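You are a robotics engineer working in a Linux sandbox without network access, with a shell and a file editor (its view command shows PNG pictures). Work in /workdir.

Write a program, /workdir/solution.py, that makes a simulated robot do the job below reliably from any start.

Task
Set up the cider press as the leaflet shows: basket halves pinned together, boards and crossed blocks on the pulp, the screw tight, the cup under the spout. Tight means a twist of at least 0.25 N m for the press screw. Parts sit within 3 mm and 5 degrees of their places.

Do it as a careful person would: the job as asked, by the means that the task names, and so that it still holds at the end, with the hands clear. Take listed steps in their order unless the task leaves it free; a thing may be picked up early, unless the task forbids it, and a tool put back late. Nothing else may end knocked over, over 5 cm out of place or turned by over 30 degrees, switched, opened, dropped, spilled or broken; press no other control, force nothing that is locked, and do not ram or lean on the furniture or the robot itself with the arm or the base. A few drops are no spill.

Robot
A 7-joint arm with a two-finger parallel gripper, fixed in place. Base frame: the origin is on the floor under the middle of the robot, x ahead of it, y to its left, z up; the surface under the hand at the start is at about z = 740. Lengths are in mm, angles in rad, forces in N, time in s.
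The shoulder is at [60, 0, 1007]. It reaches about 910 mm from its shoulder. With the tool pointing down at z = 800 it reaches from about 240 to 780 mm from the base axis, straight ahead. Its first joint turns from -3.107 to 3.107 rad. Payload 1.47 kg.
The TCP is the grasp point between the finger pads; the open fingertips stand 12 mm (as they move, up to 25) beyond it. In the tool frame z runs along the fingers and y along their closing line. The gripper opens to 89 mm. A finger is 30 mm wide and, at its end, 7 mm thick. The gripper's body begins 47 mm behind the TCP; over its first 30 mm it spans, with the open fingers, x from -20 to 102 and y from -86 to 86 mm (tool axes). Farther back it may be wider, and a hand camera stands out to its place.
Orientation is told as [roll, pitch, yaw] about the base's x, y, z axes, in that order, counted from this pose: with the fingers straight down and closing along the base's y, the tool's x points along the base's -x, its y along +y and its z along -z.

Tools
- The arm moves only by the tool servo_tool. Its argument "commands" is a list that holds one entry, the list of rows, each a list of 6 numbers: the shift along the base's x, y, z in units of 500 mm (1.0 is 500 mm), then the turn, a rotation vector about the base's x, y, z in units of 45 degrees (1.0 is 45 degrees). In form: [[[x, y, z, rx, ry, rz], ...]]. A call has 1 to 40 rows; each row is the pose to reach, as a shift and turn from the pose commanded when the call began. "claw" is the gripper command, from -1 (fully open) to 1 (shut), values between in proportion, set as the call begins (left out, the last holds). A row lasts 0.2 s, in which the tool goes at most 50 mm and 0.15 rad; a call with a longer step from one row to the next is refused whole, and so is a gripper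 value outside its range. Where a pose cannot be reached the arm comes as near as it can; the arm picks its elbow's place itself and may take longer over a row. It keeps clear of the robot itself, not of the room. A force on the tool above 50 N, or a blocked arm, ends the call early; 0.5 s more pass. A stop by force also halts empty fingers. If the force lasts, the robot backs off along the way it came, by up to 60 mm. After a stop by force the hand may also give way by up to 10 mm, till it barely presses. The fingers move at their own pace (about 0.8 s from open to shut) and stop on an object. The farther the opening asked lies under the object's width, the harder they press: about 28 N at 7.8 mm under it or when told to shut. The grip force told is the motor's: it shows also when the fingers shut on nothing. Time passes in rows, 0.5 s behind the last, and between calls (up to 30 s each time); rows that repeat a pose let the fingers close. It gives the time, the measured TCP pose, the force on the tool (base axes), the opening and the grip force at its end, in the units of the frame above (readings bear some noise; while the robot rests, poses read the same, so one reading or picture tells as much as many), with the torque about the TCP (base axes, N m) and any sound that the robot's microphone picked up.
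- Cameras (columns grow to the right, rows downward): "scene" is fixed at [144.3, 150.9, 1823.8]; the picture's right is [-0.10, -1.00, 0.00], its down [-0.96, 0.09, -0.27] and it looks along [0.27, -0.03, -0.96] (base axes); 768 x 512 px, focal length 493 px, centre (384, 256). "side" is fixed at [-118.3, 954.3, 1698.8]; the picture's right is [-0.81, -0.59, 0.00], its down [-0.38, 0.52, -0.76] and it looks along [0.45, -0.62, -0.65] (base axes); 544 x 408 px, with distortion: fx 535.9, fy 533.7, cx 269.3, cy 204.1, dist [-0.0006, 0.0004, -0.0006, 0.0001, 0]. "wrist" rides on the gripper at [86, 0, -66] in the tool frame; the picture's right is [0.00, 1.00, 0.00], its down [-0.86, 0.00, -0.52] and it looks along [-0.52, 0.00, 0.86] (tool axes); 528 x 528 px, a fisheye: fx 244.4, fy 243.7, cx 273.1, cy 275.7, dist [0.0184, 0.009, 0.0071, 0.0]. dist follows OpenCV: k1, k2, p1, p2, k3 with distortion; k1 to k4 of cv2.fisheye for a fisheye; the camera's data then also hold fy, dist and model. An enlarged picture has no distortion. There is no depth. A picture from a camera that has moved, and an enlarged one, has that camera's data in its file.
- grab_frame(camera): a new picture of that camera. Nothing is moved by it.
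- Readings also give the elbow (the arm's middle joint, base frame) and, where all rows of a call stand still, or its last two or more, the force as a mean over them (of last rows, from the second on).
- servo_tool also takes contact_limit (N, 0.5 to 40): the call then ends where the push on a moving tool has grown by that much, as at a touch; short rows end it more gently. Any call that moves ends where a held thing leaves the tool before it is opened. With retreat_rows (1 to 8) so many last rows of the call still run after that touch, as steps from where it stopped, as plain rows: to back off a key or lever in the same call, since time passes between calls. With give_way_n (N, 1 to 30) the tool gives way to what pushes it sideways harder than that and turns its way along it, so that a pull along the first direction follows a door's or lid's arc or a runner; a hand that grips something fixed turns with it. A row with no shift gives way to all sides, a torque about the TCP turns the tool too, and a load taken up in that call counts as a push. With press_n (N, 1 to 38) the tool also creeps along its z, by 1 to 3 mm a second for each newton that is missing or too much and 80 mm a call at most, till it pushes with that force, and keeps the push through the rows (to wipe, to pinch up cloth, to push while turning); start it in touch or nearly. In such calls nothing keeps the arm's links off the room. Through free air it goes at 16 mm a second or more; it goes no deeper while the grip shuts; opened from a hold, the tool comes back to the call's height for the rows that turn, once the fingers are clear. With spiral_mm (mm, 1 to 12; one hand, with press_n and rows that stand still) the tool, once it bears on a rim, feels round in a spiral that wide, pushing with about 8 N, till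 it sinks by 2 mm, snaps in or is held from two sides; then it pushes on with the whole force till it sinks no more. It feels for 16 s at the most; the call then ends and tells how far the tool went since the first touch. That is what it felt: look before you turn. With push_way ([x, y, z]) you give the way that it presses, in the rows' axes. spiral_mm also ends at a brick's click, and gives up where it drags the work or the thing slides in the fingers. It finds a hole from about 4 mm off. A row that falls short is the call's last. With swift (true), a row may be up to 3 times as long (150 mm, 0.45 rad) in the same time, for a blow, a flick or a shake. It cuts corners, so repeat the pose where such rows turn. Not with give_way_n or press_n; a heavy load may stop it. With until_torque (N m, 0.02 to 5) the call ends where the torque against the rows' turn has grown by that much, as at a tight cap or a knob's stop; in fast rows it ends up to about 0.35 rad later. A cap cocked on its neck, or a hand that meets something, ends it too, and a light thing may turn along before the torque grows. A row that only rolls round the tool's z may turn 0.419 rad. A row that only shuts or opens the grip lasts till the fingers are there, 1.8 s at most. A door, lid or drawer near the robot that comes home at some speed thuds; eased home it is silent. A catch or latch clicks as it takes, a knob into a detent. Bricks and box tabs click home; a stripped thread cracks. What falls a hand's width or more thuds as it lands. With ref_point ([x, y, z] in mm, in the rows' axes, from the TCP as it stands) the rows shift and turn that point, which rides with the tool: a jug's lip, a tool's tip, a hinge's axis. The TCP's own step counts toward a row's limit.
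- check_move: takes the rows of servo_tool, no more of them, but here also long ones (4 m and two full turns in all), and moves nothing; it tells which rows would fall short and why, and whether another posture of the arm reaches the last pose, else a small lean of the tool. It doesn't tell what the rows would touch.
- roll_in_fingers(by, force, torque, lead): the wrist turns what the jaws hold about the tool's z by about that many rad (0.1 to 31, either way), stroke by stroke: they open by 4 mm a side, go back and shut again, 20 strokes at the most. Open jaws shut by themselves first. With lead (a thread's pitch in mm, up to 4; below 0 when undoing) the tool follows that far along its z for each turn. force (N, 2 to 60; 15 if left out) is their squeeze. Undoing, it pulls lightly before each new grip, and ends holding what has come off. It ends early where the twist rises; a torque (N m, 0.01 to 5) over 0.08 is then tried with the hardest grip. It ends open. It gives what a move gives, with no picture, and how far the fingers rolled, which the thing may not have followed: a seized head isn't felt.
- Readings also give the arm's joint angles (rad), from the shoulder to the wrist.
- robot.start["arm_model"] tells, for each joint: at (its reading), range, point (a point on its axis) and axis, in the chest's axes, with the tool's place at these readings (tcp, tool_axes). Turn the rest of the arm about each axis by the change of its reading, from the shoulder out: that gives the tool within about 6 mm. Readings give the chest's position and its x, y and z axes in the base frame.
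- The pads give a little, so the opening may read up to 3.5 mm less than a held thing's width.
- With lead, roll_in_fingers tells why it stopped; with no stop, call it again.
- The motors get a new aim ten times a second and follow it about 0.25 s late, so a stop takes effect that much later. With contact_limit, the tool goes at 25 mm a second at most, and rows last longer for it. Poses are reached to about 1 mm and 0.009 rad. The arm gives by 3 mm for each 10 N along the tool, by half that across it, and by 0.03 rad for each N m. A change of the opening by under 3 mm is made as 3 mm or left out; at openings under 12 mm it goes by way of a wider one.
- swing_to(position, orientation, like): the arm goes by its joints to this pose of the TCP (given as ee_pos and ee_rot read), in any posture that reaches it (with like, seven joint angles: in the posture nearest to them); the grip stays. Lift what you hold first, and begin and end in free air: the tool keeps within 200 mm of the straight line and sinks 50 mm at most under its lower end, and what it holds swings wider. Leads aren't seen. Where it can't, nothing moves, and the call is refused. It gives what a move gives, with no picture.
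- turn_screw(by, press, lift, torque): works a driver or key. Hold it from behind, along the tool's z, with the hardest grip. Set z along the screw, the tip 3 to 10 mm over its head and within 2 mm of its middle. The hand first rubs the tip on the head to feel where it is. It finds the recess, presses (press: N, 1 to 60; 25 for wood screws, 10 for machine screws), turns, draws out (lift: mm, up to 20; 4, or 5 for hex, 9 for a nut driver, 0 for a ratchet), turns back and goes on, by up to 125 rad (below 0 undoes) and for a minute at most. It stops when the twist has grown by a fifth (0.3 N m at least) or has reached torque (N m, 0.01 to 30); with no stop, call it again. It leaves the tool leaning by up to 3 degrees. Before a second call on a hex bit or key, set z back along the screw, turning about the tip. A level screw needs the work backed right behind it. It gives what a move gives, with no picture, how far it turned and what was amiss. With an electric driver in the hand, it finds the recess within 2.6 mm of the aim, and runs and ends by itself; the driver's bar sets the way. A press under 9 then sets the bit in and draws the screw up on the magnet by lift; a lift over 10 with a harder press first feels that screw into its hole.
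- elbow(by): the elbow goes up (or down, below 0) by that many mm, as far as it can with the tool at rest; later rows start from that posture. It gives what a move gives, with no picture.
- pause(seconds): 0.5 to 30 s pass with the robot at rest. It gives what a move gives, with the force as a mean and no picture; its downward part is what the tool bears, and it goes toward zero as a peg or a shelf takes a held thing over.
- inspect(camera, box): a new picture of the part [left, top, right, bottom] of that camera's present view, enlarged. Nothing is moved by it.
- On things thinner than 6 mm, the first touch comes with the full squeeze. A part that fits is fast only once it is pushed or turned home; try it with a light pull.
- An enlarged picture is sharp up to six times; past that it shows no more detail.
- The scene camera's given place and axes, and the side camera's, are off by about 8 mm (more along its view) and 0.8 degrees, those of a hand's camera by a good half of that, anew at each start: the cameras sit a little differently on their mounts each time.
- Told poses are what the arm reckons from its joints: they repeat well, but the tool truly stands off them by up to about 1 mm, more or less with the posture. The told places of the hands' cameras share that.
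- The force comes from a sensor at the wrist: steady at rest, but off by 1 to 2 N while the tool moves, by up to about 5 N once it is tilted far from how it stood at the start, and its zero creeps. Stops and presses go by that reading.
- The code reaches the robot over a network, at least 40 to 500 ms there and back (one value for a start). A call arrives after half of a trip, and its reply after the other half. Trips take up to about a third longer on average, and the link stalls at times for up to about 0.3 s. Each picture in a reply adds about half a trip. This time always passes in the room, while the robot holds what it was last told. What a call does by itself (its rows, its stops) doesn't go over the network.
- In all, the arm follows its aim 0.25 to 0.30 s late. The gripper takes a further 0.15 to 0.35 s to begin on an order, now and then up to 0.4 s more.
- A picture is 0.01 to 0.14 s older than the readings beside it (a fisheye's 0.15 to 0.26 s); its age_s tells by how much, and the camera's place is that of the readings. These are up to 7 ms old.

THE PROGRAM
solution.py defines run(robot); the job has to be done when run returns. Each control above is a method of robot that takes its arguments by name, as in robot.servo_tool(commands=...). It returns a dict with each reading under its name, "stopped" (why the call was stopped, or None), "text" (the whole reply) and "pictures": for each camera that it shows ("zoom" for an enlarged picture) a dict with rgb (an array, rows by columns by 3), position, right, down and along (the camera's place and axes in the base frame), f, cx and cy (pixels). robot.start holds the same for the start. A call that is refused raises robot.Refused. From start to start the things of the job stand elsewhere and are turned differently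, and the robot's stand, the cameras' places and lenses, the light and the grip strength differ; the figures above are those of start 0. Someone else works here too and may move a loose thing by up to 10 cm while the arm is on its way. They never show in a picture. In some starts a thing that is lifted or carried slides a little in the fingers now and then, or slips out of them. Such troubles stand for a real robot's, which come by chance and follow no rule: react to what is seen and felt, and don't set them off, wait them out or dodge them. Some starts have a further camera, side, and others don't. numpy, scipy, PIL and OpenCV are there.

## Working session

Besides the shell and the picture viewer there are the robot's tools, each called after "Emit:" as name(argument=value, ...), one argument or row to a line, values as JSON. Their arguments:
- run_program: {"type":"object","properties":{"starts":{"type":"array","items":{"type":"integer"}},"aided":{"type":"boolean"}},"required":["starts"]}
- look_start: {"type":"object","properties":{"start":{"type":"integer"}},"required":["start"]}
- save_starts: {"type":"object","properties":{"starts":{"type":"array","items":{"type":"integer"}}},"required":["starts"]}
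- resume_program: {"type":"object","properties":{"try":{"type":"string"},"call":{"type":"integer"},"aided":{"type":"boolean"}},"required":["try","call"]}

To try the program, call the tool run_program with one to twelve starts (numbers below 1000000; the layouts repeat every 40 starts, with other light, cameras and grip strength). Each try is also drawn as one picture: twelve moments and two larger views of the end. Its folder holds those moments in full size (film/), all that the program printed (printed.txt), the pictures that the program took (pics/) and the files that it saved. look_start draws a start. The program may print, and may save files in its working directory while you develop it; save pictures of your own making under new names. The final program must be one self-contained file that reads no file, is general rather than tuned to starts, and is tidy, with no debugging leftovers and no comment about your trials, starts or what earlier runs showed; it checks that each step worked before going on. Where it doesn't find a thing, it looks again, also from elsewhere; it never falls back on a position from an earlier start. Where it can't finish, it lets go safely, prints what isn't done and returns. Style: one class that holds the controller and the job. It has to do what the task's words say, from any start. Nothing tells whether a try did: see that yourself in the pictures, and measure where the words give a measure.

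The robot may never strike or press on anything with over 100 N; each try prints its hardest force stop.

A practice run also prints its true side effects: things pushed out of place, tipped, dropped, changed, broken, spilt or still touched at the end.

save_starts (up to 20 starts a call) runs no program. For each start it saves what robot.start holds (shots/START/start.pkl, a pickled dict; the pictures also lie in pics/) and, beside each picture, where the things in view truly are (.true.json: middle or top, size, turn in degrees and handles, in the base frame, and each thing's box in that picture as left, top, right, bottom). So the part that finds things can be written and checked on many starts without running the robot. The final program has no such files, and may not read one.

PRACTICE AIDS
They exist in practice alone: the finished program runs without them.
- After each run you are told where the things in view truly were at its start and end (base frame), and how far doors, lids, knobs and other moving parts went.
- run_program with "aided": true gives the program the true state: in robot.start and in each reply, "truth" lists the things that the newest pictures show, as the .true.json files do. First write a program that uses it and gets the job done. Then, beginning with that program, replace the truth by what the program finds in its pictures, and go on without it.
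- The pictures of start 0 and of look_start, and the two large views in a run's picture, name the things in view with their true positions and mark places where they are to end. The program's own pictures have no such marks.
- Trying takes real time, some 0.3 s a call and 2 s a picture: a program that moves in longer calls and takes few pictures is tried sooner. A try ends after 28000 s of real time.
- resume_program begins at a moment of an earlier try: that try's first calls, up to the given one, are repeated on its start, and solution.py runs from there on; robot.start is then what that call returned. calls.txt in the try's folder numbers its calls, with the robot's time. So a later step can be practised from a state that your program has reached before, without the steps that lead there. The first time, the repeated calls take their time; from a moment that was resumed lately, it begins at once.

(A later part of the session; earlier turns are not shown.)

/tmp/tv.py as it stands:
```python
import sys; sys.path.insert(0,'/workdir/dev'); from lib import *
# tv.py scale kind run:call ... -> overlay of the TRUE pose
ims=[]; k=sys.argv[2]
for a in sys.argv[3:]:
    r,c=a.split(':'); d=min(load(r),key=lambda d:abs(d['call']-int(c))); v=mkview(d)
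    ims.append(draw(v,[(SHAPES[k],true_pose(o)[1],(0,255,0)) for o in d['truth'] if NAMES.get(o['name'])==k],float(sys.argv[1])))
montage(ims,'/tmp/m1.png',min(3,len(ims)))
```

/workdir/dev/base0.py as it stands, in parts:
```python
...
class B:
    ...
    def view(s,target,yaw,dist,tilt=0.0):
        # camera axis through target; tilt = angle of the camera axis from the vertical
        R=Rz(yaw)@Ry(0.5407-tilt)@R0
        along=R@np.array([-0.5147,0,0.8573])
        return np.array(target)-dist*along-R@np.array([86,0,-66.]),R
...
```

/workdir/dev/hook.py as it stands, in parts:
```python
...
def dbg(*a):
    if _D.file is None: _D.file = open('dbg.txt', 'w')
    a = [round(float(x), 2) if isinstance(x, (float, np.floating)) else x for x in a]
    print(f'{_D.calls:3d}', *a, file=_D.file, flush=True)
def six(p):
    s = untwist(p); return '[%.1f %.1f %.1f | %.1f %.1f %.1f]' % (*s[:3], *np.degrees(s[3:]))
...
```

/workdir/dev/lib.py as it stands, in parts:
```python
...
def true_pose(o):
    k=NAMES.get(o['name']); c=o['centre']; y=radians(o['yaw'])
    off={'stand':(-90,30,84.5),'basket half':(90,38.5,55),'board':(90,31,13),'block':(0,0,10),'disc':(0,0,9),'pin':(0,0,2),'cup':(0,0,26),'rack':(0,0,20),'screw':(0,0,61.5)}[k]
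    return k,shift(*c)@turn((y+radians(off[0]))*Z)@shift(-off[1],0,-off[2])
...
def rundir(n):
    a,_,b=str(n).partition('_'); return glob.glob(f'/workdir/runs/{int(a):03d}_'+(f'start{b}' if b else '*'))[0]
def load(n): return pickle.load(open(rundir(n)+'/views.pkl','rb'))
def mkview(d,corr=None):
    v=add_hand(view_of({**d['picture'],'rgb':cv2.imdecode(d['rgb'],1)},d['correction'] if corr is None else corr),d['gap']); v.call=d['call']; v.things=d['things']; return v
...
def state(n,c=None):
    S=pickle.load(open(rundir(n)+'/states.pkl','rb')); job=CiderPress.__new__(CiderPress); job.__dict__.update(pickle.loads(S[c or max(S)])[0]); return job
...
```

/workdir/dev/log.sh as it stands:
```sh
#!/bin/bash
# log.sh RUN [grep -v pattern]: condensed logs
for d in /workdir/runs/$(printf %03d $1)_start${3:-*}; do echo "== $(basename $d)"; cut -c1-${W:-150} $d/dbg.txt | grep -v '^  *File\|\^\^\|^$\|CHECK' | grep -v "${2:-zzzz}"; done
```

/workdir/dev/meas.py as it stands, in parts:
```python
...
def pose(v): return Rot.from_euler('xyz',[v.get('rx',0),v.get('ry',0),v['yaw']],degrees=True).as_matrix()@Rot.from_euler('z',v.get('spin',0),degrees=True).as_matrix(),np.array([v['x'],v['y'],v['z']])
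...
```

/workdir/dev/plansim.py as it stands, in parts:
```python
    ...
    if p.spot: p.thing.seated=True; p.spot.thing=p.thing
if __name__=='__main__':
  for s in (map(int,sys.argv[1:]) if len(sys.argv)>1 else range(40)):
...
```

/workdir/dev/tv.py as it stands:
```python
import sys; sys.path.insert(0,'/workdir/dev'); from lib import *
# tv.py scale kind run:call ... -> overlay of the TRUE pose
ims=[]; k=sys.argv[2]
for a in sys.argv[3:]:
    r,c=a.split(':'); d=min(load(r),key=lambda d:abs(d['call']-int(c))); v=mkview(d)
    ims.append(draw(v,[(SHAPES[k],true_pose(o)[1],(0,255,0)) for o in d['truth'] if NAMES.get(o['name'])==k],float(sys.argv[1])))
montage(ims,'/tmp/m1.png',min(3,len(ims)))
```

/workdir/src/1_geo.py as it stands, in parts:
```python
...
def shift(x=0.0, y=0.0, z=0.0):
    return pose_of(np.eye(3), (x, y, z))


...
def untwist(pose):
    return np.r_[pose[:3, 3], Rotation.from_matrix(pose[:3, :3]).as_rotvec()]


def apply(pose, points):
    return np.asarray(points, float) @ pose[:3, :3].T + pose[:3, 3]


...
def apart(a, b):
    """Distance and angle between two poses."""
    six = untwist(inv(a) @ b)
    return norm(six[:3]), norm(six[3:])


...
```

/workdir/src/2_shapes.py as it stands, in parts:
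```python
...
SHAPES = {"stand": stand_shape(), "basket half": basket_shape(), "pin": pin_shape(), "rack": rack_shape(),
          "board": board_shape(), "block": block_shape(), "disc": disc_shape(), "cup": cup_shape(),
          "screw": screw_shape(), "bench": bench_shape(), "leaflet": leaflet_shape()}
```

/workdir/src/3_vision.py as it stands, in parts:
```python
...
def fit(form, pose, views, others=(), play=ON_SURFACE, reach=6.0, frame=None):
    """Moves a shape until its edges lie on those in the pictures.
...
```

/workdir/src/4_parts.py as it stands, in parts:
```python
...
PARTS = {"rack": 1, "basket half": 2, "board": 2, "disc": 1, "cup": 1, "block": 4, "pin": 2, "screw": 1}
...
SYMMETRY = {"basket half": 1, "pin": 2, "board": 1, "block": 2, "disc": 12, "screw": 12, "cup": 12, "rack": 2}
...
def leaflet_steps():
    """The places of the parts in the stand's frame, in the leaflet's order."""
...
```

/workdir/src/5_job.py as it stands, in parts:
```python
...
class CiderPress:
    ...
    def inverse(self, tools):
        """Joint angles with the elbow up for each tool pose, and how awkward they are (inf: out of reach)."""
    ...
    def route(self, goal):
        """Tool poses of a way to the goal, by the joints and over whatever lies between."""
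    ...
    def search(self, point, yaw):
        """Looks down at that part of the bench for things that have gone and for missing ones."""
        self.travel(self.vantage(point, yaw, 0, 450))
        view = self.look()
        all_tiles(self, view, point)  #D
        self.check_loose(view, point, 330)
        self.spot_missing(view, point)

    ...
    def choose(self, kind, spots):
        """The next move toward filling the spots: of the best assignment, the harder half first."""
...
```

```bash
cd /workdir && W=110 dev/log.sh 20 'cand\|doubt\|track\|held\|bias\|gap\|half 0\|eyes\|plan\|stop\|joints' 2 | grep '^ *[0-9]' | grep -v "TEXT\|{'stop" | awk '$1<350' | sed 's/ | -*0.0 -*0.0 / | /' | head -90; grep seated runs/020_start3/dbg.txt | cut -c1-90 | sed -n 5,8p
```

```text
  0 stand 0.67
  3 stand 0.88
 14 calibration [-4.7  -2.75  0.95] [ 6.44 -7.9  11.34] [0.92 0.85 0.92 0.91 0.94] [0.72 0.55 0.29 0.28 0.26]
 14 bench 0.49 [ 271.36 -456.8   740.01   -0.      0.     -0.01] leaflet 0.89 [459.42 422.58  -0.01   0.    -0
 48 missing []
 48    grip basket half [66.7 -0.0 108.9 | 90.0] 24 0.74 to [-0.2 0.0 84.0 | 0.0 0.0 0.0]
 63    press 0.86 267 [0.5 0.1 0.0 | -0.1]
 66    press 0.92 287 [-0.4 0.5 -0.0 | 0.0]
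 68    short -0.0 [-0.2 -0.1  0.1] E(0.1 -1.1 -0.2) z84.0
 71    press 0.92 319 [0.3 -0.1 -0.0 | -0.0]
 72    seated [-1.0 0.1 -0.3 | 0.2] E(-0.6 -1.0 -0.2) z83.8
 72    grip basket half [66.7 -0.0 108.9 | 90.0] 24 0.74 to [0.2 0.0 84.0 | 0.0 0.0 180.0]
 87    press 0.79 388 [-0.5 -1.1 0.0 | -0.0]
 90    press 0.79 452 [0.5 0.1 0.0 | -0.3]
 92    short 0.7 [-0.5 -0.3  1.9] E(-0.0 -0.6 0.7) z84.7
 95    press 0.83 505 [-0.1 0.0 0.0 | 0.1]
 96    seated [-0.5 -0.4 0.1 | 0.3] E(-0.4 -0.4 0.2) z84.2
 96    grip pin [0.0 0.0 40.4 | -90.0] 22 1.04 to [0.0 83.0 182.0 | 0.0 0.0 90.0]
119    short 0.1 [-0.1  0.4  1.7] E(-0.2 -1.0 0.1) z182.1
122    press 0.79 882 [-1.1 0.1 0.0 | 0.6]
123    seated [-0.2 -1.0 -0.3 | -0.9] E(-0.0 -1.1 -0.3) z181.7
123    grip pin [0.0 0.0 40.4 | -90.0] 22 1.04 to [0.0 -83.0 182.0 | 0.0 0.0 90.0]
148    short -0.2 [0.  0.1 2.8] E(-0.5 -1.5 -0.2) z181.8
151    press 0.69 957 [-0.6 -0.5 0.0 | -0.6]
152    seated [0.0 -0.7 -0.2 | 1.2] E(-0.2 -1.0 -0.2) z181.8
152    grip board [30.0 -0.0 38.6 | 90.0] 24 2.11 to [-0.6 0.0 159.0 | 0.0 0.0 180.0]
169    press 0.67 677 [0.2 -0.5 -0.0 | 0.2]
172    press 0.67 622 [0.2 0.1 -0.0 | -0.0]
174    short 0.2 [-0.5 -0.1  2.1] E(0.2 -0.6 0.3) z159.2
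177    press 0.6 782 [-0.0 -0.3 -0.0 | 0.1]
178    seated [0.3 -0.6 0.1 | -0.1] E(0.0 -0.4 0.1) z159.1
178    grip board [30.0 0.0 38.6 | -90.0] 24 2.25 to [0.6 0.0 159.0 | 0.0 0.0 0.0]
196    press 0.59 864 [-0.0 1.0 0.0 | 0.5]
199    press 0.59 837 [-0.0 -0.2 0.0 | 0.2]
201    short 10.4 [0.2 0.2 0.9] E(0.2 -1.1 0.4) z169.4
204    press 0.6 848 [-0.1 0.1 0.0 | -0.1]
206    short 0.4 [0.3 0.5 2.9] E(-0.3 -0.5 0.4) z159.4
209    press 0.59 958 [-0.3 0.1 0.0 | -0.0]
210    seated [0.2 0.3 0.3 | -0.3] E(-0.3 -0.2 0.3) z159.3
210    grip block [-0.0 -0.0 27.4 | 90.0] 32 2.03 to [0.0 -26.0 185.0 | 0.0 0.0 90.0]
219 SETBACK the block is not where it was
224 missing []
224    grip block [-0.0 -0.0 27.4 | 90.0] 32 2.01 to [0.0 -26.0 185.0 | 0.0 0.0 90.0]
238    press 0.64 1054 [0.3 -0.3 -0.0 | -0.5]
241    press 0.58 1008 [0.1 -0.1 -0.0 | -0.1]
243    short -0.2 [0.2 0.2 0.3] E(-0.7 -1.0 -0.2) z184.8
246    press 0.65 1111 [-0.6 -0.0 0.0 | -0.2]
247    seated [0.5 0.3 0.2 | 0.1] E(-0.6 -0.8 0.3) z185.3
247    grip block [-0.0 -0.0 27.4 | 90.0] 32 2.04 to [0.0 26.0 185.0 | 0.0 0.0 90.0]
263    press 0.64 1041 [-0.1 -0.1 0.0 | 0.1]
266    press 0.64 970 [-0.3 0.1 0.0 | -0.4]
268    short 0.8 [0.1 0.6 2.6] E(-0.8 -0.7 0.8) z185.8
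271    press 0.63 1078 [-0.3 -0.4 0.0 | -0.0]
272    seated [-0.5 -0.2 0.2 | 0.1] E(-0.4 -0.6 0.2) z185.2
272    grip block [0.0 5.2 30.5 | -11.8 11.8 89.4] 32 2.38 to [26.0 0.0 205.0 | 0.0]
287    press 0.68 945 [1.0 0.5 0.0 | 0.5]
290    press 0.63 914 [-0.4 -0.2 0.0 | 0.1]
292    short -0.1 [0.  0.6 2.1] E(-0.5 -1.1 -0.1) z204.9
295    press 0.67 1026 [-0.2 0.1 0.0 | -0.5]
296    seated [-0.4 0.2 0.2 | 0.4] E(-0.2 -1.3 0.2) z205.2
296    grip block [-0.0 -11.9 31.6 | 23.5 -23.5 87.8] 32 2.4 to [-26.0 0.0 205.0 | 0.0]
311    press 0.6 1145 [-0.1 0.3 -0.0 | -0.2]
314    press 0.6 942 [-0.2 0.1 0.0 | -0.3]
316    short 0.0 [-0.5  0.6  1.4] E(-0.5 -2.8 0.0) z205.0
319    press 0.62 1073 [-0.2 -0.2 0.0 | 0.0]
320    seated [-0.1 -1.0 0.2 | -0.6] E(-0.3 -2.0 0.3) z205.3
320    grip disc [-0.0 -0.0 32.0 | 30.0] 42 1.71 to [0.0 0.0 225.0 | 0.0 0.0 0.0]
339    press 0.67 899 [0.2 -0.5 -0.0 | 0.5]
342    press 0.61 886 [0.2 -0.2 -0.0 | -0.0]
344    short 0.3 [-0.1  0.2  0.1] E(-0.1 -1.0 0.4) z225.4
347    press 0.66 947 [-0.1 -0.1 -0.0 | -0.0]
348    seated [-0.7 0.2 -0.2 | 0.0] E(-0.0 -1.1 -0.2) z224.8
348    grip screw [-7.5 4.2 119.5 | -15.3 -58.6 -26.5] 63 2.59 to [0.0 0.0 167.0 | 0.0]
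170    seated [1.7 0.6 -0.1 | -0.0 -0.0 -1.7] E(1.0 -1.1 -0.1) z158.9
194    seated [-0.0 -0.4 -0.3 | -0.0 0.0 0.2] E(-0.1 -0.1 -0.3) z158.7
243    seated [-1.1 -1.7 -0.2 | -0.0 -0.0 0.2] E(0.3 -0.6 -0.2) z158.8
272    seated [-0.7 -0.2 -0.3 | -0.0 -0.0 0.3] E(0.7 -0.3 -0.2) z158.8
```

```bash
cd /workdir && cat > dev/final.py <<'EOF1'
# final.py RUN [starts]: true offsets of the parts from their places (stand frame), at the last picture (or at calls given with @)
import sys; sys.path.insert(0,'/workdir/dev'); from lib import *
def offsets(T,axis=None):
    P=[(o,*true_pose(o)) for o in T if o['name'] in NAMES]; S=[p for o,k,p in P if k=='stand']
    if not S: return None
    S=S[0]; S[2,3]=740; out=[]
    for kind,spots in leaflet_steps():
        for sp in spots:
            want=apply(sp.pose*np.array([[1,1,1,kind not in('board','basket half')]]*2+[[1]*4]*2),MID[kind]); c=[(norm((apply(inv(S),o['centre'])-want)*[1,1,.3 if kind=='screw' else 1]),o,p) for o,k,p in P if k==kind]
            if not c: out.append((kind,None)); continue
            d,o,p=min(c,key=lambda x:x[0]); e=apply(inv(S),o['centre'])-want; per=360/SYMMETRY[kind]
            y=0 if SYMMETRY[kind]>2 else (np.degrees(untwist(inv(S@sp.pose)@p)[5])+per/2)%per-per/2
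            out.append((kind,e,y,o['tilt']))
    return out
def fmt(out): return ' '.join(o[0][:3]+('?' if o[1] is None else ' far' if norm(o[1][:2])>30 else '(%.0f,%.0f,%.0f%s%s)'%(*(o[1]+.01),' y%.0f'%o[2] if abs(o[2])>2.5 else '',' t%d'%o[3] if o[3]>1 else '')+'!'*int(norm(o[1]*[1,1,o[0]!='screw'])>2.9)) for o in out).replace('-0','0')
def merged(D,upto=1e9):
    T={}
    for d in D:
        if d['call']<=upto:
            for n in {o['name'] for o in d['truth']}:
                new=[o for o in d['truth'] if o['name']==n]
                T[n]=new if len(new)>=PARTS.get(NAMES.get(n),1) else new+[o for o in T.get(n,[]) if all(norm(np.subtract(o['centre'],q['centre']))>12 for q in new)]
    return [o for v in T.values() for o in v]
if __name__=='__main__':
    for d in sorted(glob.glob(f'/workdir/runs/{int(sys.argv[1]):03d}_*')):
        s=d.split('start')[1]; args=[a for a in sys.argv[2:] if a[0]!='@']
        if args and s not in args: continue
        D=load(f'{sys.argv[1]}_{s}')
        for c in [int(a[1:]) for a in sys.argv[2:] if a[0]=='@'] or [1e9]: print(s,fmt(offsets(merged(D,c))))
EOF1
python3 dev/final.py 20 2 @348 @378 @384 @386 @900;python3 dev/final.py 20 3 @397 @425 @433;  python3 dev/final.py 20 6 8; python3 - <<'EOF1'
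import sys; sys.path.insert(0,'/workdir/dev'); from lib import *
for r in ('20_2','20_3','20_6','20_8'):
  D=load(r); out=[]
  for l in open(rundir(r)+'/dbg.txt'):
    if 'seated' in l:
        d=min(D,key=lambda d:abs(d['call']-int(l.split()[0]))); S=d['things'][0][1]; T=[true_pose(o)[1] for o in D[1]['truth'] if o['name']=='press stand'][0]
        out.append('(%.1f %.1f %.1f)'%(*(S-T)[:2,3],np.degrees(untwist(inv(T)@S)[5])))
  print(r,*out)
EOF1
```

```text
2 bas(-1,-1,0) bas(-1,1,0) pin(-2,-1,0 y-5) pin(0,-2,0 y-4) boa(-1,-1,0) boa(-2,-1,0) blo(-2,-3,0)! blo(-2,-2,0) blo(-3,-3,0)! blo(-2,-3,0)! dis(-3,-3,0)! scr far cup far
2 bas(-1,-1,0) bas(-1,1,0) pin(-2,-1,0 y-5) pin(0,-2,0 y-4) boa(-1,-1,0) boa(-2,-1,0) blo(-2,-3,0)! blo(-2,-2,0) blo(-3,-3,0)! blo(-2,-3,0)! dis(-2,-3,0)! scr(-1,-3,2) cup far
2 bas(-1,-1,0) bas(0,1,0) pin(-1,-1,0 y-5) pin(0,-2,0 y-3) boa(0,-1,0) boa(-2,-1,0) blo(-1,-3,0)! blo(-1,-2,0) blo(-2,-3,0)! blo(-1,-3,0)! dis(-1,-1,0) scr(0,-1,-13) cup far
2 bas(-1,-1,0) bas(-1,1,0) pin(-2,-1,0 y-5) pin(0,-2,0 y-4) boa(-1,-1,0) boa(-3,-1,0)! blo(-2,-3,0)! blo(-2,-2,0) blo(-3,-3,0)! blo(-2,-2,0) dis(-2,0,0) scr(0,-1,-18) cup far
2 bas(-1,-1,0) bas(-1,1,0) pin(-2,-1,0 y-5) pin(0,-1,0 y-3) boa(-1,-1,0) boa(-2,-1,0) blo(-2,-3,0)! blo(-2,-2,0) blo(-3,-3,0)! blo(-2,-2,0) dis(-1,0,0) scr(0,0,-18) cup(10,2,0)!
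3 bas(-1,-1,0) bas(0,-2,0) pin(2,-2,0)! pin(-3,-1,0 y3)! boa(0,0,0) boa(-1,0,0) blo(0,-1,0) blo(-2,0,0) blo(-1,0,0) blo(-1,1,0) dis(0,2,0) scr far cup far
3 bas(-1,-1,0) bas(0,-2,0) pin(2,-2,0)! pin(-3,-1,0 y3)! boa(0,0,0) boa(-1,0,0) blo(0,-1,0) blo(-2,0,0) blo(-1,0,0) blo(-1,1,0) dis(0,2,0) scr(0,0,-6) cup far
3 bas(-1,-1,0) bas(0,-2,0) pin(2,-2,0)! pin(-3,-2,0)! boa(0,0,0) boa(-1,0,0) blo(0,-1,0) blo(-2,0,0) blo(-1,0,0) blo(-1,1,0) dis(0,2,0) scr(0,0,-18) cup far
6 bas(0,0,0) bas(0,0,0) pin(0,0,0) pin(1,-1,0) boa(1,0,0) boa(0,0,0) blo(0,-1,0) blo(1,-2,0) blo(1,0,0) blo(1,0,0) dis(1,0,0) scr far cup far
8 bas(-1,-1,0) bas(0,-1,0) pin(-1,-2,0) pin(1,-2,0) boa(0,-1,0) boa(-2,-1,0) blo(-2,-2,0) blo(0,-1,0) blo(-3,0,0)! blo(0,-1,0) dis(-2,-1,0) scr far cup far
20_2 (-0.3 -0.4 -0.8) (-0.2 0.5 -1.0) (1.0 0.4 -0.4) (1.6 0.9 -1.0) (1.2 1.7 -0.7) (1.5 0.8 -0.3) (1.7 1.2 -1.0) (2.5 1.5 -1.4) (2.2 1.0 -1.3) (2.6 0.9 -1.8) (2.3 1.6 -1.4) (2.2 0.6 -0.1) (0.3 -0.5 -0.2)
20_3 (0.6 0.8 -0.1) (0.6 0.2 0.2) (1.6 -1.3 0.4) (1.5 0.0 1.4) (1.2 -0.8 0.0) (1.1 -0.3 1.6) (0.8 -0.4 -0.1) (0.4 -0.7 -0.1) (1.2 -0.3 1.3) (0.6 -0.3 1.2) (0.5 -0.4 1.2) (0.6 -0.4 0.8) (0.1 -0.5 1.1) (0.9 -0.5 0.3)
20_6 (-1.9 0.2 -0.1) (-1.6 0.3 -0.4) (-1.3 0.7 -0.1) (-0.7 0.7 -0.6) (-1.5 0.8 -0.6) (-1.7 0.9 -0.3) (-0.7 1.0 -0.5) (-0.6 1.2 -0.8) (-1.8 0.4 -0.9) (-1.9 0.3 -0.2) (-1.1 1.1 -0.3)
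20_8 (0.1 1.1 0.1) (-0.8 0.7 -0.3) (-0.8 1.4 -0.2) (-1.0 1.7 -0.0) (0.0 2.4 -0.0) (0.1 2.5 -0.1) (-0.2 2.0 0.0) (-0.3 1.9 -0.1) (-0.0 2.6 0.0) (-0.2 1.4 -0.1) (0.5 2.1 0.1)
```

```bash
cd /workdir
python3 - <<'EOF1'
import sys,re; sys.path.insert(0,'/workdir/dev'); from lib import *
for s in (0,1,2,3,4,5,6,8):
  r=f'20_{s}'; D=load(r); S=[d for d in D if len(d['things'])>1][0]['things'][0][1]; T=[true_pose(o)[1] for o in D[1]['truth'] if o['name']=='press stand'][0]
  es=(S-T)[:2,3]; out=[]
  for l in open(rundir(r)+'/dbg.txt'):
    if ' grip ' in l: k=l.split()[2][:3]
    m=re.search(r'short +(\S+) .*E\((\S+) (\S+)',l)
    if m and float(m[1])<3: out.append(k+'(%.1f %.1f)'%(float(m[2])-es[0],float(m[3])-es[1]))
  print(s,'stand (%.1f %.1f %.1f)'%(*es,np.degrees(untwist(inv(T)@S)[5])),*out)
EOF1
```

```text
0 stand (-1.1 -1.1 -0.3) bas(1.3 0.8) bas(0.6 -0.3) pin(-3.4 0.4)
1 stand (0.1 -0.1 -0.4) bas(-0.6 -2.0)
2 stand (0.1 0.1 -0.6) bas(-0.0 -1.2) bas(-0.1 -0.7) pin(-0.3 -1.1) pin(-0.6 -1.6) boa(0.1 -0.7) boa(-0.4 -0.6) blo(-0.8 -1.1) blo(-0.9 -0.8) blo(-0.6 -1.2) blo(-0.6 -2.9) dis(-0.2 -1.1) scr(-0.0 -1.7) cup(3.7 -2.4) cup(0.1 -0.3)
3 stand (0.9 -0.2 0.2) bas(0.2 0.5) bas(-0.6 -1.2) pin(1.4 1.3) pin(-0.5 -0.1) boa(-1.0 0.1) boa(-0.6 0.3) boa(-0.9 -0.4) boa(-0.1 0.1) blo(-0.3 -0.9) blo(-0.6 -0.4) blo(-0.5 -0.7) blo(-0.5 0.6) dis(-2.0 0.2) scr(-0.6 -0.2)
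4 stand (0.0 -1.5 -0.6) bas(-1.2 1.2) bas(0.1 1.0)
5 stand (0.8 -0.2 0.4) bas(-1.0 1.1) bas(0.6 0.6)
6 stand (-0.9 -0.5 -0.0) bas(0.0 1.0) bas(0.8 1.5) pin(0.7 1.5) pin(-0.3 0.7) boa(0.4 1.0) boa(-0.1 1.4) blo(0.0 1.3) blo(0.7 0.9) blo(-0.2 0.3) blo(0.3 1.4) dis(1.5 2.1)
8 stand (-0.7 0.6 -0.0) bas(1.1 0.5) bas(0.2 -1.4) pin(0.3 -0.7) pin(0.2 -0.7) boa(0.2 0.3) boa(0.3 -0.5) blo(0.8 -0.7) blo(0.5 -0.1) blo(-0.5 0.5) blo(1.4 -0.3) dis(0.3 0.2)
```

```bash
cd /workdir && python3 - <<'EOF1'
import sys,re; sys.path.insert(0,'/workdir/dev'); from lib import *
A=[]
for s in (0,1,2,3,4,5,6,8):
  r=f'20_{s}'; D=load(r); S=[d for d in D if len(d['things'])>1][0]['things'][0][1]; T=[true_pose(o)[1] for o in D[1]['truth'] if o['name']=='press stand'][0]
  es=(S-T)[:2,3]; B={d['call']:d for d in D}; last=None
  for l in open(rundir(r)+'/dbg.txt'):
    if ' grip ' in l: k=l.split()[2][:3]; last=None
    if '   press' in l: last=int(l.split()[0])
    m=re.search(r'short +(\S+) .*E\((\S+) (\S+)',l)
    if m and float(m[1])<3 and last and k!='cup':
        d=B[last]; v=mkview(d); oth=[p_@inv(q) for kk,q,_ in d['things'][1:] if apart(q,S)[0]<330 for p_ in SHAPES[kk].solids]
        f=fit(SHAPES['stand'],S,[v],oth,np.array([1,1,.02,5e-5,5e-5,1e-4]),2,S)
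        A.append([s,float(m[2])-es[0],float(m[3])-es[1],*(f.pose-S)[:2,3],f.edges,f.count,k=='bas',k=='boa',k=='blo'])
A=np.array(A)
for n,sel in(('bas',A[:,7]>0),('boa',A[:,8]>0),('blo',A[:,9]>0),('all',A[:,0]>=0)):
    a=A[sel]; print(n,len(a),'edges',a[:,5].mean().round(2),a[:,6].mean().round(),*[f'w{w}: {np.sqrt(((a[:,1:3]-w*a[:,3:5])**2).mean()):.2f}' for w in(0,.5,1)],'size',np.sqrt((a[:,3:5]**2).mean()).round(2))
EOF1
```

```text
bas 15 edges 0.86 237.0 w0: 0.92 w0.5: 0.84 w1: 0.82 size 0.5
boa 10 edges 0.84 163.0 w0: 0.59 w0.5: 0.52 w1: 0.56 size 0.49
blo 16 edges 0.83 162.0 w0: 0.90 w0.5: 0.84 w1: 0.85 size 0.45
all 47 edges 0.83 183.0 w0: 0.89 w0.5: 0.82 w1: 0.82 size 0.48
```

```bash
cd /workdir && cat > /tmp/route.py <<'EOF1'
import sys; sys.path.insert(0,'/workdir/dev'); from lib import *
for r in ('20_6','20_8'):
    job=state(r); spots=job.steps[6][1]; p=job.choose('screw',spots); t=p.thing
    job.tool=shift(z=35)@t.pose@p.grip.tool; job.joints=job.inverse([job.tool])[0][0]; job.gap=54; job.held=t; t.in_hand=inv(p.grip.tool)
    goal=shift(*p.ways[0])@p.target@p.grip.tool; print(r,'from',six(job.tool),job.joints,'to',six(goal),job.inverse([goal]))
    room0=job.room; names=['floor','col','wall','leaf','leaf2','stand']+[x.kind for x in job.things if x is not t]
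    def spy(path,*a):
        R=room0(path,*a); k,c=np.unravel_index(R.argmin(),R.shape); print('  ',len(path),k,names[c],R.min().round(),R[0].min().round(),R[-1].min().round(),path[k]); return R
    job.room=spy
    try: job.route(goal)
    except Setback as e: print(e)
EOF1
python3 /tmp/route.py
```

```text
plan screw  [inf]
20_6 from [388.6 -345.2 808.7 | -179.3 14.9 1.2] [-0.81  0.27  0.    2.2  -0.01  0.69 -0.63] to [373.8 326.2 813.1 | -165.8 68.7 1.9] (array([[0.8 , 0.19, 0.  , 2.3 , 0.04, 0.65, 1.55]]), array([0.]))
   63 38 stand -19.0 7.0 40.0 [0.22 0.04 0.   2.16 0.01 0.94 0.77]
   70 33 pin -6.0 7.0 40.0 [-0.04 -0.01  0.    2.04  0.01  1.11  0.42]
   77 7 wall 5.0 7.0 40.0 [-0.81  0.13  0.    2.01 -0.01  1.01 -0.64]
   83 8 wall -3.0 7.0 40.0 [-0.81  0.14  0.    1.94 -0.01  1.08 -0.64]
   91 10 wall -13.0 7.0 40.0 [-0.81  0.16  0.    1.83 -0.01  1.17 -0.64]
   102 13 wall -26.0 7.0 40.0 [-0.81  0.21  0.    1.67 -0.01  1.27 -0.64]
   route 1210.0 -54 102
plan screw  [inf]
20_8 from [581.1 88.6 808.0 | 142.8 108.0 -1.9] [ 0.18  0.41  0.    1.98 -0.04  0.76 -1.09] to [91.2 500.0 813.1 | 180.0 -0.0 -2.0] (array([[1.5 , 0.32, 0.  , 2.11, 0.03, 0.72, 1.48]]), array([0.]))
   56 35 stand -19.0 -4.0 40.0 [1.07 0.19 0.   1.97 0.01 0.98 0.64]
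   62 5 wall -8.0 -4.0 40.0 [ 0.18  0.3   0.    1.87 -0.03  0.99 -1.1 ]
   68 6 wall -12.0 -4.0 40.0 [ 0.18  0.3   0.    1.81 -0.03  1.05 -1.1 ]
   75 8 wall -18.0 -4.0 40.0 [ 0.18  0.3   0.    1.71 -0.03  1.14 -1.1 ]
   85 11 wall -27.0 -4.0 40.0 [ 0.18  0.33  0.    1.56 -0.03  1.26 -1.11]
   98 13 wall -35.0 -4.0 40.0 [ 0.18  0.39  0.    1.44 -0.03  1.33 -1.11]
no free way for the arm
```

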